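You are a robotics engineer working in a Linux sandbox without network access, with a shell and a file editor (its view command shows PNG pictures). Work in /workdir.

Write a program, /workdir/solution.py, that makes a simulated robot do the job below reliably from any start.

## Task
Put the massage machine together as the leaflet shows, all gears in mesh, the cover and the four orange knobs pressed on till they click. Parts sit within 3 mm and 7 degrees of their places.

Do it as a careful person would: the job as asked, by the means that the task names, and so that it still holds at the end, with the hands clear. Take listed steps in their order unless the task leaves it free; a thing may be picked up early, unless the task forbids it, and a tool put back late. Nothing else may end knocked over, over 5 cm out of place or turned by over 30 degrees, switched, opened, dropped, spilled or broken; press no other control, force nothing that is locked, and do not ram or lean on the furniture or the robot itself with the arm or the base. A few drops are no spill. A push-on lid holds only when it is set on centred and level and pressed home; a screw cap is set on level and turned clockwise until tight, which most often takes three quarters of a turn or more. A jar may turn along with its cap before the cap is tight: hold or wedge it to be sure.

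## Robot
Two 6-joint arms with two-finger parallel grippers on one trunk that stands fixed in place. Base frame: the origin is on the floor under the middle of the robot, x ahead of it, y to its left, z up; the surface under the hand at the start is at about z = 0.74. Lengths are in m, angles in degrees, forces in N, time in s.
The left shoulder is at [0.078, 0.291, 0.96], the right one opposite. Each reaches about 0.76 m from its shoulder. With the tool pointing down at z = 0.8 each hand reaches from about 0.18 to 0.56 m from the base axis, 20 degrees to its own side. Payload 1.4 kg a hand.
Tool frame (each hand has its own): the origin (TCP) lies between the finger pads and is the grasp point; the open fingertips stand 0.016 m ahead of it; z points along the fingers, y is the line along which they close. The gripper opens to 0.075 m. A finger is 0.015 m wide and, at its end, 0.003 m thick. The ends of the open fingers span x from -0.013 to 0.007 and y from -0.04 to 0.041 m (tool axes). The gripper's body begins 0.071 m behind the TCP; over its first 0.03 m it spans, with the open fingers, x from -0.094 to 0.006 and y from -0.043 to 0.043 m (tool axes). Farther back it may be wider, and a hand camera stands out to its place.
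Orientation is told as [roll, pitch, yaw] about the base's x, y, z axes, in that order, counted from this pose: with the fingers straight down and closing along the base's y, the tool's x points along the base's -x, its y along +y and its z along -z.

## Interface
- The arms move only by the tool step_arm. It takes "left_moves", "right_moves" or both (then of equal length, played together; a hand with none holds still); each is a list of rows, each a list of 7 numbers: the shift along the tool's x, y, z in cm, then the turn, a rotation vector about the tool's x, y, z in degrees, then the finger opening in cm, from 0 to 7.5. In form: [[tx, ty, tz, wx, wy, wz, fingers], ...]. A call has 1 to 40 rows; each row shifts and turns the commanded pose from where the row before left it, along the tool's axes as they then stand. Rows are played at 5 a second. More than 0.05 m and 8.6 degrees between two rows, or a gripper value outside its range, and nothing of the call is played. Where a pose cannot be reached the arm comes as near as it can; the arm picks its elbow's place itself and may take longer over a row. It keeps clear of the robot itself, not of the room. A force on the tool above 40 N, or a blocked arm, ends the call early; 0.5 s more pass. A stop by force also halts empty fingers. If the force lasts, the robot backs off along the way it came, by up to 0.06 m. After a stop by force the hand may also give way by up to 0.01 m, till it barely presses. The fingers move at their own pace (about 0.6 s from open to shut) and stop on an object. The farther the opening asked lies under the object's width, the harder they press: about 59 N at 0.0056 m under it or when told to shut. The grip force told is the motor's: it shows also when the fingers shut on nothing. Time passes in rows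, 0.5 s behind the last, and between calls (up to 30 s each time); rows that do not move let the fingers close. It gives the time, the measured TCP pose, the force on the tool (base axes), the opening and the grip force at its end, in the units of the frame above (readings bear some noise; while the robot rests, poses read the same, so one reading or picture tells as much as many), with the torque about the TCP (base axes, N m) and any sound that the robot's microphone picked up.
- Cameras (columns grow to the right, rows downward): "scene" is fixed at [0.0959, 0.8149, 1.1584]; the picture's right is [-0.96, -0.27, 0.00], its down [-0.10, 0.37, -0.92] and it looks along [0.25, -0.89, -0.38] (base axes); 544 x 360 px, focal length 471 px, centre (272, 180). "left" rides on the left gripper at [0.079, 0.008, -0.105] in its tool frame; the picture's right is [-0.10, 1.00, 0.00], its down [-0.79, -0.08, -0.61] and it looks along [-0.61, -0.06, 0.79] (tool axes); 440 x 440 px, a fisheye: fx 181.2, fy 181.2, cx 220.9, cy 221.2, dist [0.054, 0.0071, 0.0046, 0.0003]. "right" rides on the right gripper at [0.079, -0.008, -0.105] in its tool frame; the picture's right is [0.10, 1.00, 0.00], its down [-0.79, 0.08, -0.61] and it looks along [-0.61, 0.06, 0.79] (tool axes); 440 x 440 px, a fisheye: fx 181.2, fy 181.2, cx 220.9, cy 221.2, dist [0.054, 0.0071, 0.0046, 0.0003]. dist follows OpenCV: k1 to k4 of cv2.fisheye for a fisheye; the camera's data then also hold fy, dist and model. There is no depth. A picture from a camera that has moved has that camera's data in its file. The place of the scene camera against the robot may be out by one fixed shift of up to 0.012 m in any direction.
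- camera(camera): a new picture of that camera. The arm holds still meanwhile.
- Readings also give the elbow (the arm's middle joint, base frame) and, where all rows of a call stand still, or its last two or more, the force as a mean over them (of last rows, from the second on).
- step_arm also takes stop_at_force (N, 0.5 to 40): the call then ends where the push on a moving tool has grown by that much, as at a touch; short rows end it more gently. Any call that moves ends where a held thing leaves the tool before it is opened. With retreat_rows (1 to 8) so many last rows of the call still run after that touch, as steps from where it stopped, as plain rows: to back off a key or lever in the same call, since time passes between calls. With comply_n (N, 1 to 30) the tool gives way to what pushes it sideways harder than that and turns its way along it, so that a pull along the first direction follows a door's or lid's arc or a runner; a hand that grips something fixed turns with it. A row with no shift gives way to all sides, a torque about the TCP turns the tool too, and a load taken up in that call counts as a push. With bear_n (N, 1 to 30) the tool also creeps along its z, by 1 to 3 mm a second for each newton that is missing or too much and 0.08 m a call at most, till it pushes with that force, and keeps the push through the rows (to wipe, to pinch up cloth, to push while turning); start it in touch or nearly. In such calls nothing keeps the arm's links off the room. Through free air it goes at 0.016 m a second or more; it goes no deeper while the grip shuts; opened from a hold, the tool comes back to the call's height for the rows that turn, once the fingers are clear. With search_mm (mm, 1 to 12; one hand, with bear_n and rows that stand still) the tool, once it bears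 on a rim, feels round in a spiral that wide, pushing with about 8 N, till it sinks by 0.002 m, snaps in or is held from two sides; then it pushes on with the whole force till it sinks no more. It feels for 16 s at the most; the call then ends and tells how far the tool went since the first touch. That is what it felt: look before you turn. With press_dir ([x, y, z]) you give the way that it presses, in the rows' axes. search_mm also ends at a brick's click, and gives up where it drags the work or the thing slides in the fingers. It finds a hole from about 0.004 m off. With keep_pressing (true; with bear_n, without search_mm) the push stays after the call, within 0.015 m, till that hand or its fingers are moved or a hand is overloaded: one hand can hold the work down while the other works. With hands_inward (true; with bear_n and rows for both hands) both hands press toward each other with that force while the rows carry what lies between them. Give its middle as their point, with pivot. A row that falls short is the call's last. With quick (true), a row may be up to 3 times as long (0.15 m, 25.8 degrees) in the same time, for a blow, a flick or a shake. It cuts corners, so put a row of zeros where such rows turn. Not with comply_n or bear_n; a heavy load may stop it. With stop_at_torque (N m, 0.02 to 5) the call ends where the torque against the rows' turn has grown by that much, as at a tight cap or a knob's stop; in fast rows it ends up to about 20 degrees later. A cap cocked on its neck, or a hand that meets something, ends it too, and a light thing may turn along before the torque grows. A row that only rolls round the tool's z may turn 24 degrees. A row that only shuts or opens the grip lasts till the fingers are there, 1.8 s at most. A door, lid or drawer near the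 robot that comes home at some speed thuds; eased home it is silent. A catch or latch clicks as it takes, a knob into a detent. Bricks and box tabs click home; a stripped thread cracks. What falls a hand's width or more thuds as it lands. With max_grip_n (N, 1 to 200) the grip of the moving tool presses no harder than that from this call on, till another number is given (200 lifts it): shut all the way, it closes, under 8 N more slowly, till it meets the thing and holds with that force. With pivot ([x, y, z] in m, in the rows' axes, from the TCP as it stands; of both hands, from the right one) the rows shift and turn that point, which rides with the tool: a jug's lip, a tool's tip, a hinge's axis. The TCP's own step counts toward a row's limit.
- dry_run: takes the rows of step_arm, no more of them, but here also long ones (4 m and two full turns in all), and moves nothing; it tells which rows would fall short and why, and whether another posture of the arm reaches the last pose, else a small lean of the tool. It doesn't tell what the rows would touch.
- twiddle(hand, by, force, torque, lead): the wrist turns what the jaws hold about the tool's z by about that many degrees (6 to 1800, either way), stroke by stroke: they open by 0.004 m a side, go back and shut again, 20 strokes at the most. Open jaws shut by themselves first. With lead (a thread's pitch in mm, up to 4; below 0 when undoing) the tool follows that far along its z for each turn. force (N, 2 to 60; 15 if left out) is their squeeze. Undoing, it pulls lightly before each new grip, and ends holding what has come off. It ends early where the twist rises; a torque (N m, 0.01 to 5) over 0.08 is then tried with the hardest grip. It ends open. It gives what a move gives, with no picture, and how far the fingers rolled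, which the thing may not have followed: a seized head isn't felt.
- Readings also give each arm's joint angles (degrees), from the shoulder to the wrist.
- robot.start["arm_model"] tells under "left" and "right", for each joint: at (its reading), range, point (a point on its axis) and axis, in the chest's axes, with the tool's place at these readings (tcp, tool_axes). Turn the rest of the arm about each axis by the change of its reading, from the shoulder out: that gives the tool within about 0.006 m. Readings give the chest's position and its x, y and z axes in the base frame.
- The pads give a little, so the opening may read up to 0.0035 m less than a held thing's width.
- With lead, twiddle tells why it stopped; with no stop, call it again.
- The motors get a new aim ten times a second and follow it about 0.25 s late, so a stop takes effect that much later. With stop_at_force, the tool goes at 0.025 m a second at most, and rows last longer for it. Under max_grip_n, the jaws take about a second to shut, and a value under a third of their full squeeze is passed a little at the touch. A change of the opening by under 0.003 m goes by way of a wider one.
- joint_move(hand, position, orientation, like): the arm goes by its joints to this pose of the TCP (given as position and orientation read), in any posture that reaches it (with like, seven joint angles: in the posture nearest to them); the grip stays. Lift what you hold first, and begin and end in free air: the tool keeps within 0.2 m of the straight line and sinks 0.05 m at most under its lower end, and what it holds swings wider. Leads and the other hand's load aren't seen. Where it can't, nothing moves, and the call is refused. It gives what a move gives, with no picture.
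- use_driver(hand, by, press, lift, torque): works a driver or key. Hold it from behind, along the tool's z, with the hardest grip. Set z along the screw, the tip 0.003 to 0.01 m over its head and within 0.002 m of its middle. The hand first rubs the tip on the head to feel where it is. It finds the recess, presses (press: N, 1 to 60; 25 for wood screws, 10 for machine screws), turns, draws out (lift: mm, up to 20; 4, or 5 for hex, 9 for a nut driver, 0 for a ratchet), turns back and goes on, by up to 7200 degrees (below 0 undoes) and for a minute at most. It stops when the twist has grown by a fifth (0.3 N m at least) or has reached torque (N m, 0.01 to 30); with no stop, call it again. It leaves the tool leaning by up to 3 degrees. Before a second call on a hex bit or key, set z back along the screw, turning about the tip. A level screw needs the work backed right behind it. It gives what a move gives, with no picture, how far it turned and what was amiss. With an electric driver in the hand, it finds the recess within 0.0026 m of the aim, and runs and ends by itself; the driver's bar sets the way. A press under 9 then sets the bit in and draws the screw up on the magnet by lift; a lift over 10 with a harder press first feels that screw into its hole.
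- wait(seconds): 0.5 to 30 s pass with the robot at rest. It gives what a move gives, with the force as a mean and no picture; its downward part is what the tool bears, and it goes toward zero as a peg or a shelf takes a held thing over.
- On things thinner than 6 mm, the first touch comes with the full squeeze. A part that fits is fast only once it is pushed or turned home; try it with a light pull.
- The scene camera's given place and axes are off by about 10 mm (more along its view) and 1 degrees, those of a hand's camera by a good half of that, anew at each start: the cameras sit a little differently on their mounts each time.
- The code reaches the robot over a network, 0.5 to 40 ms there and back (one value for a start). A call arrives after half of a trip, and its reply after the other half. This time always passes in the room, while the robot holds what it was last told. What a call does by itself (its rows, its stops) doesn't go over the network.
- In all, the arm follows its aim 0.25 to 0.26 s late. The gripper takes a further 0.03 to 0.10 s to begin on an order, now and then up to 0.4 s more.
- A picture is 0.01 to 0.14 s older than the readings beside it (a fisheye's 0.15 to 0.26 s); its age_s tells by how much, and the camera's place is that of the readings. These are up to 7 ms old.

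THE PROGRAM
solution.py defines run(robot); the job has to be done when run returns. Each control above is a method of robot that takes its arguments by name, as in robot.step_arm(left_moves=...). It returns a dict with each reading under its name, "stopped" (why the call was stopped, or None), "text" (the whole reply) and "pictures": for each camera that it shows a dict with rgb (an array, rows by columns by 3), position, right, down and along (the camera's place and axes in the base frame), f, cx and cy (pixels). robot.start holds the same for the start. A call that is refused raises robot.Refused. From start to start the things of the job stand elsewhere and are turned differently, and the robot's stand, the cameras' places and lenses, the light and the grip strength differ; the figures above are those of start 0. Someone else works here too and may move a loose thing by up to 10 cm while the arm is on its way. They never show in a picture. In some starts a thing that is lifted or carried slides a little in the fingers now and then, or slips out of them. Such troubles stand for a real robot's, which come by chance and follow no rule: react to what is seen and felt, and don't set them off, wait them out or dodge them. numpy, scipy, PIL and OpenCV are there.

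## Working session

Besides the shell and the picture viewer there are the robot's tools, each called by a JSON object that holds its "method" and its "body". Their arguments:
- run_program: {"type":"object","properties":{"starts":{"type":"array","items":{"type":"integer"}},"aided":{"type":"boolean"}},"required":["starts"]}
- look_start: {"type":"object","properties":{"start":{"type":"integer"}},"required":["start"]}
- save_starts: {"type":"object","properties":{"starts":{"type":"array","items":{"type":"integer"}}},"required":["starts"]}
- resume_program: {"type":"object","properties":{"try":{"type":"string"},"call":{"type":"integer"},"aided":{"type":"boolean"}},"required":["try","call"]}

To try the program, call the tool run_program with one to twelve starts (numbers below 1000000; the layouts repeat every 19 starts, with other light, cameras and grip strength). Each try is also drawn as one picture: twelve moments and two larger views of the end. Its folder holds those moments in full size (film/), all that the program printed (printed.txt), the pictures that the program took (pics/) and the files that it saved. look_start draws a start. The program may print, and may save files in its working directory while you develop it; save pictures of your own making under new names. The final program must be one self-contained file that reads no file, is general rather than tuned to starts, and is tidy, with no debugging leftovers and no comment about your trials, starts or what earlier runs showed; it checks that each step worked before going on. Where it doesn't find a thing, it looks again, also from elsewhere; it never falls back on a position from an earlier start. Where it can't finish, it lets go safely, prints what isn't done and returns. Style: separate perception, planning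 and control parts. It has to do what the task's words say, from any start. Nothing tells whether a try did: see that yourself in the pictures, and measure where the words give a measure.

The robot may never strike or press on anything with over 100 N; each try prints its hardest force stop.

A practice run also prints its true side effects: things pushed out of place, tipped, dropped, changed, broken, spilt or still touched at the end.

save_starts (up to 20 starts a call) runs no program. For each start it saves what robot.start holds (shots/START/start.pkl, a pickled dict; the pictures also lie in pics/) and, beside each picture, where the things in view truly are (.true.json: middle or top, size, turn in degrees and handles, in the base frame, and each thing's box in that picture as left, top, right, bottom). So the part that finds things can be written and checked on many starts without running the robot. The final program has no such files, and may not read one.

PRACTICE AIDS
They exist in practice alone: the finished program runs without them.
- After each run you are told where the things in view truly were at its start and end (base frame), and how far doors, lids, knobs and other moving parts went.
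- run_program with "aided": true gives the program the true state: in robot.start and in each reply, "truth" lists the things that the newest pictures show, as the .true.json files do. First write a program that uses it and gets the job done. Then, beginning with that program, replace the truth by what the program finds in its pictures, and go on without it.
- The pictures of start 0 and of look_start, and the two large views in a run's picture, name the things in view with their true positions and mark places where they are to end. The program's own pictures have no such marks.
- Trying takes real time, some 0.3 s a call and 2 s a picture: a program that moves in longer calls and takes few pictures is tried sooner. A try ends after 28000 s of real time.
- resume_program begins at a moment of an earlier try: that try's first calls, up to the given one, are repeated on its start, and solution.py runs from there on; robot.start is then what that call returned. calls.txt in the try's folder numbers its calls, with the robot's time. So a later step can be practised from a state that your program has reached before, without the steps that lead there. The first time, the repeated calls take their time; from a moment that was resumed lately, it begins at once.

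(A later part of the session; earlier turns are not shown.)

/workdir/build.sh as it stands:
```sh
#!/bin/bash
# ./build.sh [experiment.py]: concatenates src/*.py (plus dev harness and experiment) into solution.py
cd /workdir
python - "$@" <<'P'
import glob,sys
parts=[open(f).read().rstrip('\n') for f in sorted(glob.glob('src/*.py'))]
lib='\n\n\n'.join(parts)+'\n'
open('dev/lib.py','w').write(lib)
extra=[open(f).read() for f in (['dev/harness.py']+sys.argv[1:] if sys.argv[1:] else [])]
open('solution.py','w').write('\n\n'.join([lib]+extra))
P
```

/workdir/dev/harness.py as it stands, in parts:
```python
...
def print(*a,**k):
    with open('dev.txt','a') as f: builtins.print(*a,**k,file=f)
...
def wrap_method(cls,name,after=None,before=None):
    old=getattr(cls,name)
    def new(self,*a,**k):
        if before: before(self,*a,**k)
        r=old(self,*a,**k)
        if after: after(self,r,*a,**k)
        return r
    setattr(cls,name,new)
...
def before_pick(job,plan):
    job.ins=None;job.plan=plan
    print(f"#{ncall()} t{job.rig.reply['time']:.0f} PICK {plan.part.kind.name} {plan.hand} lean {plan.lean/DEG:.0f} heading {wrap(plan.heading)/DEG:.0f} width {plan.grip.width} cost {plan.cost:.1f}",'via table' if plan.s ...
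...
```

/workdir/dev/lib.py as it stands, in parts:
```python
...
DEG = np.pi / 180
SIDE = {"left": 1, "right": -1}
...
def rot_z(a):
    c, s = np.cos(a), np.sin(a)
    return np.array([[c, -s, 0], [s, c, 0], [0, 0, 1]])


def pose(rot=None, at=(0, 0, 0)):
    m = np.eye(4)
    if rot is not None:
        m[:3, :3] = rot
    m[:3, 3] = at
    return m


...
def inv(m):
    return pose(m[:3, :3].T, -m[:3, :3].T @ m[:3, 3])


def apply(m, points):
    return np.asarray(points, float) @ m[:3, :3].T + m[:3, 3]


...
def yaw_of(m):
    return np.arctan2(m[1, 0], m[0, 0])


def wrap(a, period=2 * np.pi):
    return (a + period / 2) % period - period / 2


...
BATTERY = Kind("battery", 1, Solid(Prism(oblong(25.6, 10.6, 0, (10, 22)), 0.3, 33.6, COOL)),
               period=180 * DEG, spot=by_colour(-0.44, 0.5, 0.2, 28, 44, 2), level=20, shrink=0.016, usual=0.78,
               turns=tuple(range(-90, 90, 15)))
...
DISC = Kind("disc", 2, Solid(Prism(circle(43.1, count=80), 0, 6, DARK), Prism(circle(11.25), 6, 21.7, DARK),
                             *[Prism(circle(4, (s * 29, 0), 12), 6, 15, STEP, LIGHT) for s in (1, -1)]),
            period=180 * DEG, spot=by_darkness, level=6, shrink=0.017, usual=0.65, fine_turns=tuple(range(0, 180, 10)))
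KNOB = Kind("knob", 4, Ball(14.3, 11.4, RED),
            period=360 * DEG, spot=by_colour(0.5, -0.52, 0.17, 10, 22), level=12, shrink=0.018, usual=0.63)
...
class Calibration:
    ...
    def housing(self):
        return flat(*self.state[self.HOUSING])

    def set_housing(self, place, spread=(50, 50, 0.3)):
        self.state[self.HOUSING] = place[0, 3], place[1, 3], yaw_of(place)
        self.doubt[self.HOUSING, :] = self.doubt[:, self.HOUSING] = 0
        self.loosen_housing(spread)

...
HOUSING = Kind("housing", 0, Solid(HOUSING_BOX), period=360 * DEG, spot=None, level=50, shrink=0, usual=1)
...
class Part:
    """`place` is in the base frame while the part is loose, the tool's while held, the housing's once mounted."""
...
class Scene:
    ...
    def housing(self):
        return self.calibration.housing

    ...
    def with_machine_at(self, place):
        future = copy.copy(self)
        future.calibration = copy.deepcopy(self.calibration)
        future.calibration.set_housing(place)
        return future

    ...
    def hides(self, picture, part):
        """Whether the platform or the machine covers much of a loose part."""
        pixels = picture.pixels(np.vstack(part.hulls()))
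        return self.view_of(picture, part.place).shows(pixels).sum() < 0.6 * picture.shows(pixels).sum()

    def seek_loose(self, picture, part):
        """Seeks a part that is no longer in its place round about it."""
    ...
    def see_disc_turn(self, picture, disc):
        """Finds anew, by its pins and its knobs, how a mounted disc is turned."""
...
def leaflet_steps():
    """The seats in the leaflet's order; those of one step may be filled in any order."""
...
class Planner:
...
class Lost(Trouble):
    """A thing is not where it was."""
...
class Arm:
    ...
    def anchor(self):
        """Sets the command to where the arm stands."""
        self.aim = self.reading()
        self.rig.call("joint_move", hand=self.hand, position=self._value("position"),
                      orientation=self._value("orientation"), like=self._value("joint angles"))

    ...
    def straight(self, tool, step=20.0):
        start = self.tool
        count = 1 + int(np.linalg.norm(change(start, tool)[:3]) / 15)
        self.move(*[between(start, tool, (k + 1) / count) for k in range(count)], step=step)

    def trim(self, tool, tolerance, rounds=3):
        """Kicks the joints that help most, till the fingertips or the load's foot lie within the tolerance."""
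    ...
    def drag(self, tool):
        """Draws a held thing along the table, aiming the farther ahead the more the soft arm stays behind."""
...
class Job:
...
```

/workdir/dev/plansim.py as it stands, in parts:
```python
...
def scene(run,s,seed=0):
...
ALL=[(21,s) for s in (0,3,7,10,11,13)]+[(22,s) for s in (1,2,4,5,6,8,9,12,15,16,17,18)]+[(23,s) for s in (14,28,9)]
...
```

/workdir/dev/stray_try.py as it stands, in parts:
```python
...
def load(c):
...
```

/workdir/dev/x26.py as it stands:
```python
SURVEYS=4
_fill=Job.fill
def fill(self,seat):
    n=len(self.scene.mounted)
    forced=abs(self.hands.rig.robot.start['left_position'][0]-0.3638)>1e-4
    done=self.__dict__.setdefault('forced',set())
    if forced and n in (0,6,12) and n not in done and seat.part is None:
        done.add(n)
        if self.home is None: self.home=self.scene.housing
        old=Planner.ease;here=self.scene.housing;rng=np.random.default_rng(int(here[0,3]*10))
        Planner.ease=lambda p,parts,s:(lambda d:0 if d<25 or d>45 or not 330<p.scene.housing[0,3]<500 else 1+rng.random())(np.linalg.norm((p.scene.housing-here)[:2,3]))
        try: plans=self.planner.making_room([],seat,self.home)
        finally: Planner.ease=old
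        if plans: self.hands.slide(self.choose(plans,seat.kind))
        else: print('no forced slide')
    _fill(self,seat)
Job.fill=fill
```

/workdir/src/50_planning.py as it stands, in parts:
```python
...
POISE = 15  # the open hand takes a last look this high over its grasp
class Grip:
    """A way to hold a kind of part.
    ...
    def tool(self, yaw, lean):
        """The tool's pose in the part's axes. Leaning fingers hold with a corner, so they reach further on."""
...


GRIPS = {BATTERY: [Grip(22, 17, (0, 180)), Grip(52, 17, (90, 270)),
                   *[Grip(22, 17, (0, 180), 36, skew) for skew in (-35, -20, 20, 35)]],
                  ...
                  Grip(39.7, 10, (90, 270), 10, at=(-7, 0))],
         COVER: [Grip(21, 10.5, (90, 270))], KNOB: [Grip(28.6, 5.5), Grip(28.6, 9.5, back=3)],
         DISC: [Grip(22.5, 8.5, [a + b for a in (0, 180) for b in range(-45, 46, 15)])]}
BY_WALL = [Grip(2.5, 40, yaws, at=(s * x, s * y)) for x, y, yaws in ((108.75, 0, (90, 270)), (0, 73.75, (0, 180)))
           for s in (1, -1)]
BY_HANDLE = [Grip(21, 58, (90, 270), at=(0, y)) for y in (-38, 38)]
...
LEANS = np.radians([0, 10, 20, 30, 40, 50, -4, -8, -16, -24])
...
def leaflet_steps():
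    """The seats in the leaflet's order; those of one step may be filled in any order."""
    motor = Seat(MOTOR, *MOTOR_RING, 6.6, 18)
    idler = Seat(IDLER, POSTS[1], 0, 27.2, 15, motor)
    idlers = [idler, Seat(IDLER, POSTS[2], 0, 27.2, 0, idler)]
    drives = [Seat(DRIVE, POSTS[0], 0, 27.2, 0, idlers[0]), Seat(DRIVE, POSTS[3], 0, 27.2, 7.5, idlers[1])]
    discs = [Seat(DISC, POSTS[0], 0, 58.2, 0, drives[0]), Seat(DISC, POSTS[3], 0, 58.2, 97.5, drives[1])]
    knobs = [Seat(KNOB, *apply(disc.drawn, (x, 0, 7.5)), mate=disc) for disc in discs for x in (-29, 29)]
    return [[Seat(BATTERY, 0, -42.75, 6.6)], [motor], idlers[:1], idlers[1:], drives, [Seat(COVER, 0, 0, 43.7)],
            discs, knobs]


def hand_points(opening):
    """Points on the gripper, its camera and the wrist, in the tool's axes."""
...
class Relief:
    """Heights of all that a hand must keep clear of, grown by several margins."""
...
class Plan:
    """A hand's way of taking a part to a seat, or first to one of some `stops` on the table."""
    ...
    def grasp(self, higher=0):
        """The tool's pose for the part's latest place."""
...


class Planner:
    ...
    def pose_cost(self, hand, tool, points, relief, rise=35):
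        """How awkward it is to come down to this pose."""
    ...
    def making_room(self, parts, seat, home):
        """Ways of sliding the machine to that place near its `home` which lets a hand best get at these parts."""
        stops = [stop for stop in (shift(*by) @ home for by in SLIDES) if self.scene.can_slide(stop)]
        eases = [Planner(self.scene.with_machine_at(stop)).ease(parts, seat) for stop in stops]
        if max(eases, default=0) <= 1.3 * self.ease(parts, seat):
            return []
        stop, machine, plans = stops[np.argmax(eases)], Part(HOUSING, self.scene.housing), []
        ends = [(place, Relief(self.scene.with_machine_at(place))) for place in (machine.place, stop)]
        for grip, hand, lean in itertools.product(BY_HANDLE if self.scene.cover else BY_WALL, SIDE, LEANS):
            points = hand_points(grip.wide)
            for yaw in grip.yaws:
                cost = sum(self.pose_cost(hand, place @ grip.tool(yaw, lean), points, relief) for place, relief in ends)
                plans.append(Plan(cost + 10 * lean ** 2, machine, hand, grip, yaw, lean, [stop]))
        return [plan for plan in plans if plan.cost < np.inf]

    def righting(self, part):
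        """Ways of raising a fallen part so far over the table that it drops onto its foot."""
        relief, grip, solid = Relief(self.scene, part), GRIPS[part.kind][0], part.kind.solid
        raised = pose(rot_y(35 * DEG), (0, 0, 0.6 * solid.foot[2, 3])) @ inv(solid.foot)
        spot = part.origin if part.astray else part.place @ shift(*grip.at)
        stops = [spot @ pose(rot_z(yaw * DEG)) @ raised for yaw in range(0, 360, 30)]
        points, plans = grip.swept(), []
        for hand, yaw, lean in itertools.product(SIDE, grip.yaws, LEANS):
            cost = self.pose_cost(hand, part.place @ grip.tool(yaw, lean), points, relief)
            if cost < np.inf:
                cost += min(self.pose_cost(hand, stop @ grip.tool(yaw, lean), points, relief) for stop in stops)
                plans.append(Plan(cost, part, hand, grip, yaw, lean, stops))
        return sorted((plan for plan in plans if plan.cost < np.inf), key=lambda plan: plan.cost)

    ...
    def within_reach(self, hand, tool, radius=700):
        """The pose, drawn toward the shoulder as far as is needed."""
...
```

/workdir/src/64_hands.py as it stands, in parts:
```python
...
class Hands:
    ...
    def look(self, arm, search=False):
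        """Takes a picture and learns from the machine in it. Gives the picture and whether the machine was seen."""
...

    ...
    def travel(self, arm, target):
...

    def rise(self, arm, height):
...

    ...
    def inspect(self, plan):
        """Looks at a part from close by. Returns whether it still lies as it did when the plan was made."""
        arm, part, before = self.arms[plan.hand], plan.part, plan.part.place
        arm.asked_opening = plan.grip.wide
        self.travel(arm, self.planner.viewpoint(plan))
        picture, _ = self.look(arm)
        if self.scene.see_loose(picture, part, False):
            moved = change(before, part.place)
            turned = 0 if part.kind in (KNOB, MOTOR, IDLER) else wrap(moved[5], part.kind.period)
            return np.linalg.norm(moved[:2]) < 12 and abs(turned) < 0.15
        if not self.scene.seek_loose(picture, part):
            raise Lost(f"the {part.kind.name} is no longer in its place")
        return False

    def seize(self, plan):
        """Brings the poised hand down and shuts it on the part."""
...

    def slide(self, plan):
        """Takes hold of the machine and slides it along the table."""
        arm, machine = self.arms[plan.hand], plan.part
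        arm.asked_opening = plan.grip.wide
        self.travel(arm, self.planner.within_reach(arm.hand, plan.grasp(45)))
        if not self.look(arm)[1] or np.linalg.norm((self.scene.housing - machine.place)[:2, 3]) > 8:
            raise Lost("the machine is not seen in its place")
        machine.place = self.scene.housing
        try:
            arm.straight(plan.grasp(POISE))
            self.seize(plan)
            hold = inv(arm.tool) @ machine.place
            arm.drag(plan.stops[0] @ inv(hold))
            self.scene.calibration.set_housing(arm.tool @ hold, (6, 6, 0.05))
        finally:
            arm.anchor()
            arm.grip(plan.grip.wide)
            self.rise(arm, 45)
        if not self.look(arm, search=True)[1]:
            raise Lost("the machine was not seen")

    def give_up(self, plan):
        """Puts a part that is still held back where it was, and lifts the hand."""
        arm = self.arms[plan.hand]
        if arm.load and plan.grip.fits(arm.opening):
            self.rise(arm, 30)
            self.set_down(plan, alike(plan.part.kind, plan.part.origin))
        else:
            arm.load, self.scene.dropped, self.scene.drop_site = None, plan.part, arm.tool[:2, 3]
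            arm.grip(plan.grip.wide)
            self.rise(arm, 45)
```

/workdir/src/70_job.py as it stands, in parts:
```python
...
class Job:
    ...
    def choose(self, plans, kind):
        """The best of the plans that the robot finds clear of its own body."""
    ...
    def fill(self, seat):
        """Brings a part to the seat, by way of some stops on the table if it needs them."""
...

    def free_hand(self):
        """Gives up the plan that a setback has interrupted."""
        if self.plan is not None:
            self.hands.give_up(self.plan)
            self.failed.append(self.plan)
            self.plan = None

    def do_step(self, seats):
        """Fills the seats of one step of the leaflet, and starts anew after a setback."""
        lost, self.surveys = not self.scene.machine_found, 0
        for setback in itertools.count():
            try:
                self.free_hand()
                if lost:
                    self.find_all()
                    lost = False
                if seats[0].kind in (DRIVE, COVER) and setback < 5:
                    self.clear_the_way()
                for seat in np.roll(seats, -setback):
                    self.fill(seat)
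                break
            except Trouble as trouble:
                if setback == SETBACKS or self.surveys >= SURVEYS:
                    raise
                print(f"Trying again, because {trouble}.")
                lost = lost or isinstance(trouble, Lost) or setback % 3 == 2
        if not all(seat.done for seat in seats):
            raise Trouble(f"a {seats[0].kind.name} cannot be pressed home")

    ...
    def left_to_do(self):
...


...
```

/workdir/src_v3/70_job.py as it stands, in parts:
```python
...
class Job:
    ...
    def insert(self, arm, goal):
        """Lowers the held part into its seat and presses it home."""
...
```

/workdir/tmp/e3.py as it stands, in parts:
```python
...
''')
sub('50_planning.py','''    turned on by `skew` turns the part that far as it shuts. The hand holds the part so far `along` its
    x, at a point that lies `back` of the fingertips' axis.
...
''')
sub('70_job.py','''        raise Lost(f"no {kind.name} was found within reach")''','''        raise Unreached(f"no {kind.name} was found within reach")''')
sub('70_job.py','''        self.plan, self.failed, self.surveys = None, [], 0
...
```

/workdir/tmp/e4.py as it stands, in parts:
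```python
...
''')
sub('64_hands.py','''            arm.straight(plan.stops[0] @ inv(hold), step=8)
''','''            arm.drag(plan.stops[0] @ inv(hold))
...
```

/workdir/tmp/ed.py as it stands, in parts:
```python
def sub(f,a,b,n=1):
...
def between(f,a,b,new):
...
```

View /workdir/start0/pics/000_scene.png

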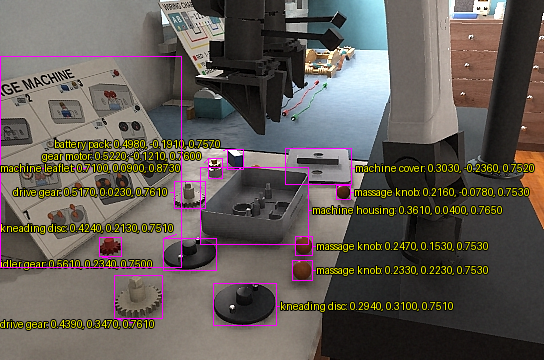

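```bash
cd /workdir; cp -r src src_v9; cat tmp/ed.py; cat > tmp/e1.py <<'E'
from ed import *
sub('64_hands.py','''        if not self.scene.seek_loose(picture, part):
            raise Lost(f"the {part.kind.name} is no longer in its place")
        return False
''','''        if self.scene.seek_loose(picture, part):
            return False
        if not self.scene.hides(picture, part):
            raise Lost(f"the {part.kind.name} is no longer in its place")
        return True
''')
sub('64_hands.py','Returns whether it still lies as it did when the plan was made.','Returns whether the plan still suits it, as far as can be seen.')
between('64_hands.py','    def slide(self, plan):','    def give_up','''    def come_over(self, plan):
        """Brings the open hand over a hold on the machine, and gives a picture from there."""
        arm, machine = self.arms[plan.hand], plan.part
        arm.asked_opening = plan.grip.wide
        self.travel(arm, self.planner.within_reach(arm.hand, plan.grasp(45)))
        picture, seen = self.look(arm)
        if not seen or np.linalg.norm((self.scene.housing - machine.place)[:2, 3]) > 8:
            raise Lost("the machine is not seen in its place")
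        machine.place = self.scene.housing
        return picture

    @contextlib.contextmanager
    def holding(self, plan):
        """Holds the machine, over which the hand stands, for a while."""
        arm = self.arms[plan.hand]
        try:
            arm.straight(plan.grasp(POISE))
            self.seize(plan)
            yield arm
        finally:
            arm.anchor()
            arm.grip(plan.grip.wide)
            self.rise(arm, 45)

    def slide(self, plan):
        """Takes hold of the machine and slides it along the table."""
        self.come_over(plan)
        with self.holding(plan) as arm:
            hold = inv(arm.tool) @ plan.part.place
            arm.drag(plan.stops[0] @ inv(hold))
            self.scene.calibration.set_housing(arm.tool @ hold, (6, 6, 0.05))
        if not self.look(arm, search=True)[1]:
            raise Lost("the machine was not seen")

    def true_up(self, plan, seat):
        """Turns a mounted disc to where the leaflet shows it, by shutting the fingers on one of its knobs."""
        for _ in range(3):
            self.scene.see_disc_turn(self.come_over(plan), seat.part)
            if abs(wrap(yaw_of(seat.part.place) - yaw_of(seat.drawn), DISC.period)) < 3.5 * DEG:
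                return
            with self.holding(plan) as arm:
                arm.trim(plan.grasp(), 0.7)

''')
between('50_planning.py','        stop, machine, plans = stops[np.argmax(eases)]','    def righting','''        return self.machine_holds(BY_HANDLE if self.scene.cover else BY_WALL, stops[np.argmax(eases)])

    def machine_holds(self, grips, stop):
        """Ways of holding the machine where it stands and at a stop."""
        machine, plans = Part(HOUSING, self.scene.housing), []
        ends = [(place, Relief(self.scene.with_machine_at(place))) for place in (machine.place, stop)]
        for grip, hand, lean in itertools.product(grips, SIDE, LEANS):
            points = hand_points(grip.wide)
            for yaw in grip.yaws:
                cost = sum(self.pose_cost(hand, place @ grip.tool(yaw, lean), points, relief) for place, relief in ends)
                plans.append(Plan(cost + 10 * lean ** 2 + grip.cost, machine, hand, grip, yaw, lean, [stop]))
        return [plan for plan in plans if plan.cost < np.inf]

    def by_knobs(self, seat):
        """Ways of holding a knob of the disc in this seat, where the leaflet shows it and across its way round."""
        yaws = np.degrees(yaw_of(seat.drawn)) + np.array(ALONG_PINS)
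        grips = [Grip(28.6, z, yaws, at=(x, y)) for x, y, z in apply(seat.drawn, np.add(PINS, (0, 0, 5.5)))]
        return self.machine_holds(grips, self.scene.housing)

''')
sub('50_planning.py','''GRIPS = {BATTERY''','''PINS = ((-29, 0, 7.5), (29, 0, 7.5))  # where the knobs sit on a disc
ALONG_PINS = [side + turn for side in (0, 180) for turn in range(-45, 46, 15)]
GRIPS = {BATTERY''')
sub('50_planning.py','''KNOB: [Grip(28.6, 5.5), Grip(28.6, 9.5, back=3)],
         DISC: [Grip(22.5, 8.5, [a + b for a in (0, 180) for b in range(-45, 46, 15)])]}''','''DISC: [Grip(22.5, 8.5, ALONG_PINS)],
         KNOB: [Grip(28.6, 5.5), Grip(28.6, 9.5, back=3)]}''')
sub('50_planning.py','*apply(disc.drawn, (x, 0, 7.5)), mate=disc) for disc in discs for x in (-29, 29)]','*apply(disc.drawn, pin), mate=disc) for disc in discs for pin in PINS]')
sub('70_job.py','''    def free_hand(self):''','''    def check_discs(self):
        """Turns back the discs that have been dragged round while their knobs were pressed on."""
        for seat in self.steps[-2]:
            with contextlib.suppress(Unreached):
                self.hands.true_up(self.choose(self.planner.by_knobs(seat), KNOB), seat)

    def free_hand(self):''')
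sub('70_job.py','''                    self.fill(seat)
                break''','''                    self.fill(seat)
                if not self.left_to_do():
                    self.check_discs()
                break''')
E
cd tmp; python e1.py; cd ..; diff -r src src_v9 | grep -c .; awk 'length>120' src/*.py; cat dev/harness.py
```

```text
def sub(f,a,b,n=1):
    f='/workdir/src/'+f if not f.startswith(('/','dev')) else f
    s=open(f).read(); assert s.count(a)>=1,(f,a); open(f,'w').write(s.replace(a,b) if n==0 else s.replace(a,b,n))
def between(f,a,b,new):
    "replaces from the start of a up to (not including) b"
    f='/workdir/src/'+f if not f.startswith(('/','dev')) else f
    s=open(f).read(); i=s.index(a); j=s.index(b,i+1) if b else len(s); open(f,'w').write(s[:i]+new+s[j:])
106
import pickle, os, time, traceback, builtins
np.set_printoptions(precision=1,suppress=True,linewidth=200)
def print(*a,**k):
    with open('dev.txt','a') as f: builtins.print(*a,**k,file=f)
U=np.array([1,1,1,57.3,57.3,57.3])
class Logged:
    def __init__(s,robot): s._r=robot; s.start=robot.start; s.Refused=robot.Refused; s.log=[('start',{},robot.start)]; s.notes=[]
    def __getattr__(s,name):
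        if name.startswith('__'): raise AttributeError(name)
        def f(**k):
            r=getattr(s._r,name)(**k); s.log.append((name,k,r))
            extra={a:b for a,b in r.items() if not a.startswith(('left_','right_','chest','left joints','right joints')) and a not in('text','time','pictures','truth','taken') and not a.startswith('stopped in') and b is not None}
            if name!='dry_run' and extra or name=='dry_run' and 'would fall' in r['text']: print(f"  #{len(s.log)-1} t{r.get('time')}",name,{a:b for a,b in k.items() if 'moves' not in a and a!='press_dir'},str(extra)[:230])
            return r
        return f
    def note(s,**k): s.notes.append(dict(k,call=len(s.log)-1))
    def save(s): pickle.dump((s.log,s.notes),open('log.pkl','wb'))
WORD={'battery':'battery','motor':'motor','idler':'idler','drive gear':'drive','cover':'cover','disc':'disc','knob':'knob'}
def true_rel(job,kind,near):
    "true place of the part of this kind nearest to `near` (housing frame)"
    T=job.rig.reply.get('truth') or []
    H=[t for t in T if 'housing' in t['name']]
    if H: job.trueH=flat(H[0]['centre'][0]*1e3,H[0]['centre'][1]*1e3,H[0]['yaw']*DEG)
    if not T or not hasattr(job,'trueH'): return None
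    C=[(apply(inv(job.trueH),np.array(t['centre'])*1e3)-(0,0,t['size'][2]*500),t) for t in T if WORD[kind.name] in t['name']]
    if not C: return None
    c,t=min(C,key=lambda c:np.linalg.norm(c[0]-near[:3,3]))
    return np.r_[c-near[:3,3],wrap(t['yaw']*DEG-yaw_of(job.trueH)-yaw_of(near),kind.period)/DEG,t['tilt']]
def wrap_method(cls,name,after=None,before=None):
    old=getattr(cls,name)
    def new(self,*a,**k):
        if before: before(self,*a,**k)
        r=old(self,*a,**k)
        if after: after(self,r,*a,**k)
        return r
    setattr(cls,name,new)
JOB=[None]
def ncall(): return len(JOB[0].rig.robot.log)-1
def held_line(job,arm,tag):
    ins=getattr(job,'ins',None)
    if arm.load is None or ins is None or ins.turn is None: return
    g=ins.goal
    m=inv(job.scene.housing)@arm.tool@arm.load.place
    e=np.r_[m[:3,3]-g[:3,3],change(pose(g[:3,:3]),pose(m[:3,:3]))[3:]/DEG]
    print(f'  #{ncall()} {tag} est',e,'true',true_rel(job,arm.load.kind,g) if tag[:4] in('look','held') else '','F',np.array(arm._value('wrist_force')),'w%.1f'%arm.opening)
def after_look(job,r,arm,*a,**k):
    job.rig.robot.note(kind='look',hand=arm.hand,q=arm.q,play=arm.play,pose=r[0].pose,tool=arm.tool,housing=job.scene.housing,seen=r[1],opening=arm.opening,gains=arm.gains,
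        load=arm.load and (arm.load.kind.name,arm.load.place),mounted=[(p.kind.name,p.place) for p in job.scene.mounted],loose=[(p.kind.name,p.place) for p in job.scene.loose])
    held_line(job,arm,'look' if r[1] else 'look(no machine)')
wrap_method(Hands,'look',after_look)
wrap_method(Scene,'see_held',lambda s,r,p,arm:held_line(JOB[0],arm,'held' if r else 'held(not seen)'))
wrap_method(Scene,'see_gripped',lambda s,r,p,arm:print(f'  #{ncall()} gripped',r,'w%.1f'%arm.opening,arm.load.place[:3,3]))
wrap_method(Scene,'see_loose',lambda s,r,p,part,k:print(f'  #{ncall()} loose',r,part.place[:2,3],round(yaw_of(part.place)/DEG),'true-est',true_rel(JOB[0],part.kind,inv(s.housing)@part.place)))
wrap_method(Scene,'take_stock',lambda s,r,*a:print('stock',[(p.kind.name[:3],*p.place[:2,3].round().astype(int).tolist()) for p in s.loose],'housing',s.housing[:2,3],round(yaw_of(s.housing)/DEG),'missing',[k.name for k in KINDS if s.missing(k)]))
wrap_method(Scene,'see_disc_turn',lambda s,r,p,d:print(f'  #{ncall()} disc turn %.1f -> %.1f'%(d.y0/DEG,yaw_of(d.place)/DEG),'true-est',true_rel(JOB[0],DISC,d.place)),lambda s,p,d:setattr(d,'y0',yaw_of(d.place)))
wrap_method(Arm,'trim',lambda arm,r,tool,*a,**k:print(f'  #{ncall()} trim',arm.miss0,'->',(arm.tool@shift(z=16)-tool@shift(z=16))[:3,3],change(tool,arm.tool)[3:]/DEG,'n',ncall()-arm.n0),
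    lambda arm,tool,*a,**k:arm.__dict__.update(n0=ncall(),miss0=(arm.tool@shift(z=16)-tool@shift(z=16))[:3,3]))
wrap_method(Arm,'bear',lambda arm,r,*a,**k:held_line(JOB[0],arm,'bear%g%s'%(a[0],'w' if len(a)>2 else '')))
wrap_method(Part,'weigh_turn',lambda s,r,p,f:s.kind is DRIVE and print('  votes',s.votes))
def before_pick(job,plan):
    job.ins=None;job.plan=plan
    print(f"#{ncall()} t{job.rig.reply['time']:.0f} PICK {plan.part.kind.name} {plan.hand} lean {plan.lean/DEG:.0f} heading {wrap(plan.heading)/DEG:.0f} width {plan.grip.width} cost {plan.cost:.1f}",'via table' if plan.stops else '')
wrap_method(Hands,'pick',None,before_pick)
def before_grip(arm,opening,**k):
    if opening==0 and not JOB[0].ins: print(f'  #{ncall()} at grasp',change(JOB[0].plan.grasp(),arm.tool)[:2],'z %.1f'%(arm.tool-JOB[0].plan.grasp())[2,3])
wrap_method(Arm,'grip',None,before_grip)
wrap_method(Insertion,'__init__',lambda s,r,*a:setattr(JOB[0],'ins',s))
wrap_method(Scene,'see_in_seat',lambda s,r,p,kind,goal:print(f'  #{ncall()} home?' if any(a.load for a in JOB[0].rig.arms.values()) else 'DONE',kind.name,None if r is None else change(goal,r)*U,'true',true_rel(JOB[0],kind,goal)))
wrap_method(Insertion,'press',None,lambda s,f:print('PRESS',f))
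wrap_method(Hands,'__init__',lambda job,r,*a:JOB.__setitem__(0,job))
_run=run
def run(robot):
    robot=Logged(robot)
    try: _run(robot)
    except Exception: print(traceback.format_exc());builtins.print('CRASH')
    finally: robot.save()
wrap_method(Scene,'seek_dropped',lambda s,r,*a:print('STRAYS',s.dropped.kind.name,[('astray' if p.astray else 'table','F'*(p.kind is FALLEN),apply(inv(s.housing),p.place[:3,3]).round().tolist(),round(tilt_of(p.place)/DEG)) for p in s.loose]))
def before_slide(job,plan):
    before_pick(job,plan);print('SLIDE by',(plan.stops[0]-job.scene.housing)[:2,3],'at',plan.grip.at,'from',job.scene.housing[:2,3],'%.1f'%(yaw_of(job.scene.housing)/DEG))
wrap_method(Hands,'slide',lambda job,r,plan:print(f'  #{ncall()} slid: off stop',change(plan.stops[0],job.scene.housing)*U),before_slide)
```

```bash
cd /workdir; export OMP_NUM_THREADS=1 OPENBLAS_NUM_THREADS=1; python - <<'E'
import pickle
for s in (1,11,4): print(s,pickle.load(open(f'/workdir/shots/{s}/start.pkl','rb'))['left_position'])
E
cat >> dev/harness.py <<'E'
def before_true(job,plan,seat):
    before_pick(job,plan);print('TRUE UP at',np.array(plan.grip.at),'want %.1f'%(yaw_of(seat.drawn)/DEG))
wrap_method(Hands,'true_up',None,before_true)
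E
sed -e "s/forced=abs(.*/forced=abs(self.hands.rig.robot.start['left_position'][0]-X1)<1e-4/" dev/x26.py > dev/x27.py
python - <<'E'
import pickle
x=pickle.load(open('/workdir/shots/1/start.pkl','rb'))['left_position'][0]
open('/workdir/dev/x27.py','a').write(f'''X1={x}
_check=Job.check_discs
def check_discs(self):
    if not hasattr(self,'spoiled'):
        self.spoiled=True;rng=np.random.default_rng(int(self.scene.housing[0,3]*10));old=[s.drawn for s in self.steps[-2]]
        for s in self.steps[-2]: s.drawn=s.drawn@pose(rot_z(rng.choice([-1,1])*rng.uniform(7,12)*DEG))
        print('SPOIL')
        try: _check(self)
        finally:
            for s,d in zip(self.steps[-2],old): s.drawn=d
    print('MEND');_check(self)
Job.check_discs=check_discs
''')
E
./build.sh dev/x27.py; cat dev/plansim.py | head -50
```

```text
1 [0.3359, 0.2074, 0.9645]
11 [0.3145, 0.1095, 0.9644]
4 [0.3293, 0.221, 0.9632]
import sys;sys.path.insert(0,'/workdir/dev')
from stock import *
import os,glob,time
def cached(run,s):
    f=f'/workdir/tmp/scene_{run}_{s}.pkl'
    if not os.path.exists(f):
        L,N=loadrun(run,s)
        k=next(i for i,n in enumerate(N) if n['loose'])
        sc,P=survey(run,s,0,k)
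        pickle.dump((sc.leaflet,sc.platform,N[k]['housing'],N[k]['loose']),open(f,'wb'))
    return pickle.load(open(f,'rb'))
def scene(run,s,seed=0):
    leaf,plat,h,loose=cached(run,s)
    sc=Scene();sc.leaflet,sc.platform=leaf,plat;sc.calibration.state[72:]=h[0,3],h[1,3],yaw_of(h)
    sc.loose=[Part(KN[k],p) for k,p in loose];sc.machine_found=True
    sc.footing=[pt[:2] for p in sc.loose for pt in np.vstack(p.hulls())]
    if seed:
        r=np.random.default_rng(seed);sp=Calibration.ARM_SPREAD*1;sp[30:]=0;sp[6]=7
        for a in (0,36): sc.calibration.state[a:a+36]+=r.uniform(-1.5,1.5,36)*sp
    return sc
class FakeJob(Job):
    def __init__(s,sc):
        s.scene=sc;s.planner=Planner(sc);s.steps=leaflet_steps();s.failed=[];s.out=[]
    def fetch(s,kind,make):
        t=time.time();plans=sorted(make(),key=lambda p:p.cost)
        if not plans: raise Lost(kind.name+str([p.place[:2,3].round() for p in s.scene.loose if p.kind is kind]))
        p=plans[0];s.out.append(f"{kind.name[:3]}{p.hand[0].upper()}{p.lean/DEG:.0f}{'*' if p.stops else ''}"+(f"({p.cost:.0f})" if p.cost>5 else ''))
        if p.stops:
            p.part.place=p.stops[s.planner.best_turn(p,p.held(),p.stops) or 0]
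        else:
            s.scene.loose.remove(p.part);p.part.place=p.seat.goal();p.seat.part=p.part;p.seat.done=True;s.scene.mounted.append(p.part)
        if len(s.out)>30: raise Lost('loop')
def sim(run,s,seed):
    j=FakeJob(scene(run,s,seed))
    try:
        for seats in j.steps:
            if seats[0].kind in (DRIVE,COVER): j.clear_the_way()
            for seat in seats: j.fill(seat)
    except Lost as e: j.out.append('FAIL '+str(e))
    return j.out
ALL=[(21,s) for s in (0,3,7,10,11,13)]+[(22,s) for s in (1,2,4,5,6,8,9,12,15,16,17,18)]+[(23,s) for s in (14,28,9)]
if __name__=='__main__':
    from multiprocessing import Pool
    seeds=[int(a) for a in sys.argv[1].split(',')]
    todo=[(r,s,k) for r,s in ALL if not sys.argv[2:] or str(s) in sys.argv[2:] for k in seeds]
    with Pool(2) as pool:
        for t,o in zip(todo,pool.starmap(sim,todo,1)): print(t,' '.join(o),flush=True)
```

```bash
cd /workdir/dev; export OMP_NUM_THREADS=1 OPENBLAS_NUM_THREADS=1; cat > ../tmp/k1.py <<'E'
import sys;sys.path.insert(0,'/workdir/dev')
from plansim import *
for r,s in ALL:
    sc=scene(r,s);steps=leaflet_steps();sc.loose=[];sc.mounted=[Part(x.kind,x.drawn) for st in steps for x in st]
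    out=[];t=time.time()
    for seat in steps[-2]:
        P=sorted(Planner(sc).by_knobs(seat),key=lambda p:p.cost)
        out.append((len(P),P and (round(P[0].cost,1),P[0].hand,round(P[0].lean/DEG),round(wrap(P[0].heading)/DEG))))
    print(s,sc.housing[:2,3].round(),out,round(time.time()-t,1))
E
python ../tmp/k1.py
```

```text
0 [354.  44.] [(217, (np.float64(0.6), 'left', 0, -90)), (231, (np.float64(0.6), 'left', 0, -7))] 1.7
3 [308.  56.] [(241, (np.float64(0.6), 'left', 0, -102)), (246, (np.float64(0.6), 'left', 0, -4))] 1.7
7 [ 451. -205.] [(174, (np.float64(0.6), 'right', 0, 92)), (100, (np.float64(0.6), 'right', 0, 10))] 1.1
10 [405. -10.] [(208, (np.float64(0.6), 'left', 0, -90)), (175, (np.float64(0.6), 'right', 0, -8))] 1.6
11 [448. -52.] [(186, (np.float64(0.9), 'left', 10, -91)), (113, (np.float64(0.9), 'right', 10, -8))] 1.3
13 [367.  -7.] [(237, (np.float64(0.6), 'left', 0, -90)), (213, (np.float64(0.6), 'right', 0, 7))] 1.7
1 [454.  21.] [(173, (np.float64(0.6), 'left', 0, -104)), (152, (np.float64(0.9), 'right', 10, -7))] 1.3
2 [460. -47.] [(184, (np.float64(0.9), 'left', 10, -90)), (114, (np.float64(0.6), 'right', 0, -7))] 1.3
4 [415.  41.] [(208, (np.float64(0.6), 'left', 0, -89)), (190, (np.float64(0.6), 'left', 0, -142))] 1.6
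5 [344.  43.] [(226, (np.float64(0.6), 'left', 0, -104)), (248, (np.float64(0.6), 'left', 0, -7))] 1.7
6 [457.  -5.] [(174, (np.float64(0.9), 'left', 10, -90)), (118, (np.float64(0.9), 'right', 10, 8))] 1.3
8 [316. -65.] [(252, (np.float64(0.6), 'left', 0, -91)), (188, (np.float64(0.6), 'right', 0, 7))] 1.7
9 [ 511. -110.] [(97, (np.float64(1.8), 'right', 20, 93)), (72, (np.float64(0.9), 'right', 10, -5))] 0.9
12 [354. -22.] [(245, (np.float64(0.6), 'left', 0, -94)), (239, (np.float64(0.6), 'right', 0, 3))] 1.8
15 [456. -68.] [(163, (np.float64(0.9), 'right', 10, 89)), (102, (np.float64(0.6), 'right', 0, -8))] 1.3
16 [401.  44.] [(202, (np.float64(0.6), 'left', 0, -90)), (203, (np.float64(0.6), 'right', 0, -7))] 1.6
17 [ 463. -109.] [(168, (np.float64(0.9), 'right', 10, 62)), (89, (np.float64(0.6), 'right', 0, 10))] 1.2
18 [318. -66.] [(222, (np.float64(0.6), 'right', 0, 78)), (253, (np.float64(0.6), 'left', 0, -20))] 1.7
14 [399.  80.] [(192, (np.float64(0.6), 'left', 0, -91)), (212, (np.float64(0.6), 'left', 0, -8))] 1.6
28 [ 511. -113.] [(97, (np.float64(1.8), 'right', 20, 62)), (68, (np.float64(0.9), 'right', 10, -5))] 1.0
9 [ 511. -111.] [(100, (np.float64(1.8), 'right', 20, 77)), (68, (np.float64(0.9), 'right', 10, -5))] 0.9
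```

{"method": "run_program", "body": {"starts": [1,0,7,9,11,18,14,3], "aided": true}}

```text
start 1: the program ran to its end; ended at 756 s after 495 calls; force stops 0; side effects: none; picture: runs/040_start1/film.png
truly, at the start (base frame, m): machine housing middle [0.455, 0.02, 0.765], turned -90.0 degrees; gear motor middle [0.435, 0.348, 0.76], turned -136.0 degrees; battery pack middle [0.603, -0.156, 0.757], turned -115.0 degrees; idler gear middle [0.575, 0.36, 0.75], turned -84.0 degrees; drive gear middle [0.588, 0.143, 0.761], turned -94.0 degrees; kneading disc middle [0.519, 0.254, 0.751], turned -87.0 degrees; idler gear middle [0.654, -0.265, 0.75], turned -45.0 degrees; drive gear middle [0.587, -0.024, 0.761], turned -91.0 degrees; kneading disc middle [0.405, 0.221, 0.751], turned -99.0 degrees; massage knob middle [0.324, 0.098, 0.753], turned -166.0 degrees; massage knob middle [0.581, 0.073, 0.753], turned 4.0 degrees; massage knob middle [0.309, 0.043, 0.753], turned 154.0 degrees; massage knob middle [0.331, -0.05, 0.753], turned 100.0 degrees; machine cover middle [0.432, -0.221, 0.752], turned 166.0 degrees
truly, at the end (base frame, m): machine housing middle [0.442, 0.026, 0.765], turned -93.0 degrees; kneading disc middle [0.44, -0.034, 0.809], turned -174.0 degrees; kneading disc middle [0.446, 0.086, 0.809], turned 90.0 degrees; massage knob middle [0.445, 0.115, 0.819], turned -137.0 degrees; massage knob middle [0.468, -0.03, 0.819], turned 1.0 degrees; massage knob middle [0.446, 0.058, 0.819], turned 49.0 degrees; massage knob middle [0.411, -0.037, 0.819], turned 116.0 degrees; machine cover middle [0.442, 0.026, 0.798], turned 87.0 degrees; green plug middle [0.559, -0.624, 0.748], turned 1.0 degrees

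start 0: the program ran to its end; ended at 612 s after 419 calls; force stops 0; side effects: none; picture: runs/040_start0/film.png
truly, at the start (base frame, m): machine housing middle [0.361, 0.04, 0.765], turned -90.0 degrees; gear motor middle [0.522, -0.121, 0.76], turned 42.0 degrees; battery pack middle [0.498, -0.191, 0.757], turned 132.0 degrees; idler gear middle [0.561, 0.234, 0.75], turned -72.0 degrees; drive gear middle [0.439, 0.347, 0.761], turned -103.0 degrees; kneading disc middle [0.424, 0.213, 0.751], turned -93.0 degrees; idler gear middle [0.688, -0.163, 0.75], turned -63.0 degrees; drive gear middle [0.517, 0.023, 0.761], turned -70.0 degrees; kneading disc middle [0.294, 0.31, 0.751], turned 76.0 degrees; massage knob middle [0.233, 0.223, 0.753], turned 96.0 degrees; massage knob middle [0.247, 0.153, 0.753], turned 87.0 degrees; massage knob middle [0.216, -0.078, 0.753], turned 108.0 degrees; massage knob middle [0.428, -0.14, 0.753], turned 3.0 degrees; machine cover middle [0.303, -0.236, 0.752], turned 100.0 degrees; machine leaflet middle [0.71, 0.09, 0.873], turned -92.0 degrees
truly, at the end (base frame, m): machine housing middle [0.361, 0.04, 0.765], turned -90.0 degrees; kneading disc middle [0.362, -0.021, 0.809], turned -175.0 degrees; kneading disc middle [0.361, 0.1, 0.809], turned 88.0 degrees; massage knob middle [0.362, 0.129, 0.819], turned -71.0 degrees; massage knob middle [0.333, -0.023, 0.819], turned 26.0 degrees; massage knob middle [0.39, -0.018, 0.819], turned 138.0 degrees; massage knob middle [0.36, 0.072, 0.819], turned 77.0 degrees; machine cover middle [0.361, 0.04, 0.798], turned 90.0 degrees; green plug middle [0.459, -0.624, 0.748], turned 1.0 degrees; black plug middle [0.543, -0.626, 0.748], turned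 1.0 degrees

start 7: the program ran to its end; ended at 780 s after 491 calls; force stops 0; side effects: none; picture: runs/040_start7/film.png
truly, at the start (base frame, m): machine housing middle [0.453, -0.203, 0.765], turned -88.0 degrees; gear motor middle [0.631, 0.106, 0.76], turned 128.0 degrees; battery pack middle [0.611, -0.067, 0.757], turned 3.0 degrees; idler gear middle [0.492, 0.171, 0.75], turned -112.0 degrees; drive gear middle [0.614, 0.015, 0.761], turned 0.0 degrees; kneading disc middle [0.488, 0.025, 0.751], turned -90.0 degrees; idler gear middle [0.595, -0.143, 0.75], turned 126.0 degrees; drive gear middle [0.719, -0.43, 0.761], turned -105.0 degrees; kneading disc middle [0.372, 0.089, 0.751], turned -68.0 degrees; massage knob middle [0.313, -0.175, 0.753], turned 87.0 degrees; massage knob middle [0.398, -0.015, 0.753], turned 37.0 degrees; massage knob middle [0.33, -0.002, 0.753], turned 56.0 degrees; massage knob middle [0.32, -0.119, 0.753], turned -129.0 degrees; machine cover middle [0.474, -0.443, 0.752], turned 171.0 degrees
truly, at the end (base frame, m): machine housing middle [0.453, -0.203, 0.765], turned -88.0 degrees; gear motor middle [0.48, -0.187, 0.767], turned 75.0 degrees; battery pack middle [0.41, -0.205, 0.764], turned -88.0 degrees; idler gear middle [0.454, -0.218, 0.777], turned -55.0 degrees; kneading disc middle [0.455, -0.264, 0.809], turned -173.0 degrees; idler gear middle [0.452, -0.188, 0.777], turned 140.0 degrees; drive gear middle [0.45, -0.143, 0.788], turned 90.0 degrees; kneading disc middle [0.45, -0.143, 0.809], turned -89.0 degrees; massage knob middle [0.427, -0.267, 0.819], turned 86.0 degrees; massage knob middle [0.449, -0.115, 0.819], turned 95.0 degrees; massage knob middle [0.451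, -0.172, 0.819], turned 145.0 degrees; massage knob middle [0.484, -0.26, 0.819], turned 82.0 degrees; machine cover middle [0.453, -0.203, 0.798], turned 92.0 degrees

start 9: the program ran to its end; ended at 898 s after 503 calls; force stops 0; side effects: none; picture: runs/040_start9/film.png
truly, at the start (base frame, m): machine housing middle [0.508, -0.111, 0.765], turned -88.0 degrees; gear motor middle [0.363, 0.058, 0.76], turned 20.0 degrees; battery pack middle [0.694, -0.258, 0.757], turned 179.0 degrees; idler gear middle [0.446, 0.069, 0.75], turned 137.0 degrees; drive gear middle [0.653, 0.149, 0.761], turned -177.0 degrees; kneading disc middle [0.657, 0.01, 0.751], turned -82.0 degrees; idler gear middle [0.708, -0.386, 0.75], turned 59.0 degrees; drive gear middle [0.662, -0.116, 0.761], turned -20.0 degrees; kneading disc middle [0.418, 0.21, 0.751], turned 115.0 degrees; massage knob middle [0.368, -0.076, 0.753], turned 85.0 degrees; massage knob middle [0.573, 0.176, 0.753], turned -153.0 degrees; massage knob middle [0.377, -0.14, 0.753], turned 106.0 degrees; massage knob middle [0.381, -0.205, 0.753], turned 81.0 degrees; machine cover middle [0.511, -0.377, 0.752], turned -14.0 degrees
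truly, at the end (base frame, m): machine housing middle [0.508, -0.111, 0.765], turned -88.0 degrees; kneading disc middle [0.511, -0.171, 0.809], turned -167.0 degrees; kneading disc middle [0.505, -0.05, 0.809], turned 91.0 degrees; massage knob middle [0.505, -0.022, 0.819], turned 162.0 degrees; massage knob middle [0.483, -0.177, 0.819], turned -148.0 degrees; massage knob middle [0.539, -0.164, 0.819], turned 139.0 degrees; massage knob middle [0.506, -0.079, 0.819], turned 154.0 degrees; machine cover middle [0.508, -0.111, 0.798], turned -88.0 degrees

start 11: the program ran to its end; ended at 712 s after 479 calls; force stops 0; side effects: none; picture: runs/040_start11/film.png
truly, at the start (base frame, m): machine housing middle [0.454, -0.046, 0.765], turned -90.0 degrees; gear motor middle [0.588, -0.023, 0.76], turned -39.0 degrees; battery pack middle [0.723, -0.332, 0.757], turned 137.0 degrees; idler gear middle [0.59, 0.192, 0.75], turned -105.0 degrees; drive gear middle [0.615, 0.108, 0.761], turned -29.0 degrees; kneading disc middle [0.479, 0.175, 0.751], turned -101.0 degrees; idler gear middle [0.619, -0.3, 0.75], turned -91.0 degrees; drive gear middle [0.635, -0.114, 0.761], turned -78.0 degrees; kneading disc middle [0.37, 0.125, 0.751], turned -90.0 degrees; massage knob middle [0.33, 0.018, 0.753], turned 69.0 degrees; massage knob middle [0.317, -0.058, 0.753], turned 122.0 degrees; massage knob middle [0.372, 0.201, 0.753], turned 88.0 degrees; massage knob middle [0.335, -0.13, 0.753], turned 145.0 degrees; machine cover middle [0.46, -0.278, 0.752], turned 9.0 degrees
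truly, at the end (base frame, m): machine housing middle [0.455, -0.046, 0.765], turned -90.0 degrees; kneading disc middle [0.455, -0.106, 0.809], turned -175.0 degrees; kneading disc middle [0.455, 0.015, 0.809], turned -89.0 degrees; massage knob middle [0.483, -0.104, 0.819], turned 92.0 degrees; massage knob middle [0.454, 0.043, 0.819], turned 48.0 degrees; massage knob middle [0.426, -0.108, 0.819], turned 89.0 degrees; massage knob middle [0.455, -0.014, 0.819], turned -124.0 degrees; machine cover middle [0.455, -0.046, 0.798], turned -90.0 degrees

start 18: the program ran to its end; ended at 663 s after 462 calls; force stops 0; side effects: none; picture: runs/040_start18/film.png
truly, at the start (base frame, m): machine housing middle [0.314, -0.068, 0.765], turned 93.0 degrees; gear motor middle [0.486, -0.006, 0.76], turned -153.0 degrees; battery pack middle [0.489, -0.242, 0.757], turned -84.0 degrees; idler gear middle [0.467, 0.267, 0.75], turned -20.0 degrees; drive gear middle [0.46, 0.139, 0.761], turned 100.0 degrees; kneading disc middle [0.271, 0.135, 0.751], turned 72.0 degrees; idler gear middle [0.477, -0.31, 0.75], turned 46.0 degrees; drive gear middle [0.458, -0.114, 0.761], turned -68.0 degrees; kneading disc middle [0.221, 0.312, 0.751], turned 76.0 degrees; massage knob middle [0.378, 0.257, 0.753], turned 94.0 degrees; massage knob middle [0.174, -0.057, 0.753], turned 94.0 degrees; massage knob middle [0.183, -0.191, 0.753], turned -65.0 degrees; massage knob middle [0.369, 0.113, 0.753], turned 171.0 degrees; machine cover middle [0.298, -0.328, 0.752], turned -5.0 degrees; machine leaflet middle [0.652, -0.034, 0.873], turned -87.0 degrees
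truly, at the end (base frame, m): machine housing middle [0.314, -0.068, 0.765], turned 93.0 degrees; kneading disc middle [0.316, -0.128, 0.809], turned 94.0 degrees; kneading disc middle [0.311, -0.007, 0.809], turned 12.0 degrees; massage knob middle [0.314, -0.1, 0.819], turned 9.0 degrees; massage knob middle [0.318, -0.156, 0.819], turned -168.0 degrees; massage knob middle [0.339, -0.001, 0.819], turned -44.0 degrees; massage knob middle [0.283, -0.013, 0.819], turned 27.0 degrees; machine cover middle [0.314, -0.068, 0.798], turned -87.0 degrees; green plug middle [0.409, -0.674, 0.748], turned 1.0 degrees; black plug middle [0.493, -0.676, 0.748], turned 1.0 degrees

start 14: the program ran to its end; ended at 591 s after 421 calls; force stops 0; side effects: none; picture: runs/040_start14/film.png
truly, at the start (base frame, m): machine housing middle [0.405, 0.078, 0.765], turned -90.0 degrees; gear motor middle [0.518, 0.092, 0.76], turned -108.0 degrees; battery pack middle [0.574, -0.128, 0.757], turned 83.0 degrees; idler gear middle [0.585, 0.072, 0.75], turned -58.0 degrees; drive gear middle [0.578, 0.201, 0.761], turned -91.0 degrees; kneading disc middle [0.484, 0.303, 0.751], turned -178.0 degrees; idler gear middle [0.629, -0.219, 0.75], turned -59.0 degrees; drive gear middle [0.564, -0.019, 0.761], turned 174.0 degrees; kneading disc middle [0.407, 0.439, 0.751], turned 173.0 degrees; massage knob middle [0.333, 0.321, 0.753], turned 57.0 degrees; massage knob middle [0.277, 0.204, 0.753], turned -166.0 degrees; massage knob middle [0.28, 0.113, 0.753], turned 117.0 degrees; massage knob middle [0.276, 0.028, 0.753], turned 103.0 degrees; machine cover middle [0.37, -0.147, 0.752], turned -3.0 degrees
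truly, at the end (base frame, m): machine housing middle [0.405, 0.078, 0.765], turned -90.0 degrees; kneading disc middle [0.406, 0.017, 0.809], turned -176.0 degrees; kneading disc middle [0.405, 0.138, 0.809], turned -93.0 degrees; massage knob middle [0.407, 0.166, 0.819], turned -37.0 degrees; massage knob middle [0.404, 0.11, 0.819], turned 67.0 degrees; massage knob middle [0.434, 0.019, 0.819], turned -124.0 degrees; massage knob middle [0.377, 0.016, 0.819], turned -108.0 degrees; machine cover middle [0.405, 0.078, 0.798], turned -91.0 degrees; green plug middle [0.509, -0.574, 0.748], turned 1.0 degrees; black plug middle [0.593, -0.576, 0.748], turned 1.0 degrees

start 3: the program ran to its end; ended at 659 s after 467 calls; force stops 0; side effects: none; picture: runs/040_start3/film.png
truly, at the start (base frame, m): machine housing middle [0.312, 0.049, 0.765], turned -88.0 degrees; gear motor middle [0.435, 0.051, 0.76], turned -83.0 degrees; battery pack middle [0.544, -0.244, 0.757], turned -5.0 degrees; idler gear middle [0.474, 0.216, 0.75], turned -73.0 degrees; drive gear middle [0.463, 0.127, 0.761], turned -75.0 degrees; kneading disc middle [0.352, 0.252, 0.751], turned -90.0 degrees; idler gear middle [0.445, -0.233, 0.75], turned -77.0 degrees; drive gear middle [0.458, -0.144, 0.761], turned -114.0 degrees; kneading disc middle [0.225, 0.304, 0.751], turned -17.0 degrees; massage knob middle [0.537, 0.279, 0.753], turned -67.0 degrees; massage knob middle [0.179, 0.14, 0.753], turned 106.0 degrees; massage knob middle [0.206, 0.213, 0.753], turned 65.0 degrees; massage knob middle [0.188, -0.021, 0.753], turned 20.0 degrees; machine cover middle [0.267, -0.185, 0.752], turned 4.0 degrees; machine leaflet middle [0.642, 0.023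, 0.873], turned -84.0 degrees
truly, at the end (base frame, m): machine housing middle [0.312, 0.049, 0.765], turned -88.0 degrees; kneading disc middle [0.309, 0.109, 0.809], turned -84.0 degrees; kneading disc middle [0.315, -0.012, 0.809], turned 6.0 degrees; massage knob middle [0.306, 0.137, 0.819], turned 132.0 degrees; massage knob middle [0.312, 0.08, 0.819], turned -22.0 degrees; massage knob middle [0.286, -0.015, 0.819], turned -86.0 degrees; massage knob middle [0.343, -0.009, 0.819], turned 1.0 degrees; machine cover middle [0.312, 0.049, 0.798], turned -87.0 degrees; green plug middle [0.409, -0.624, 0.748], turned 1.0 degrees; black plug middle [0.493, -0.626, 0.748], turned 1.0 degrees; yellow plug middle [0.579, -0.624, 0.748], turned 179.0 degrees
```

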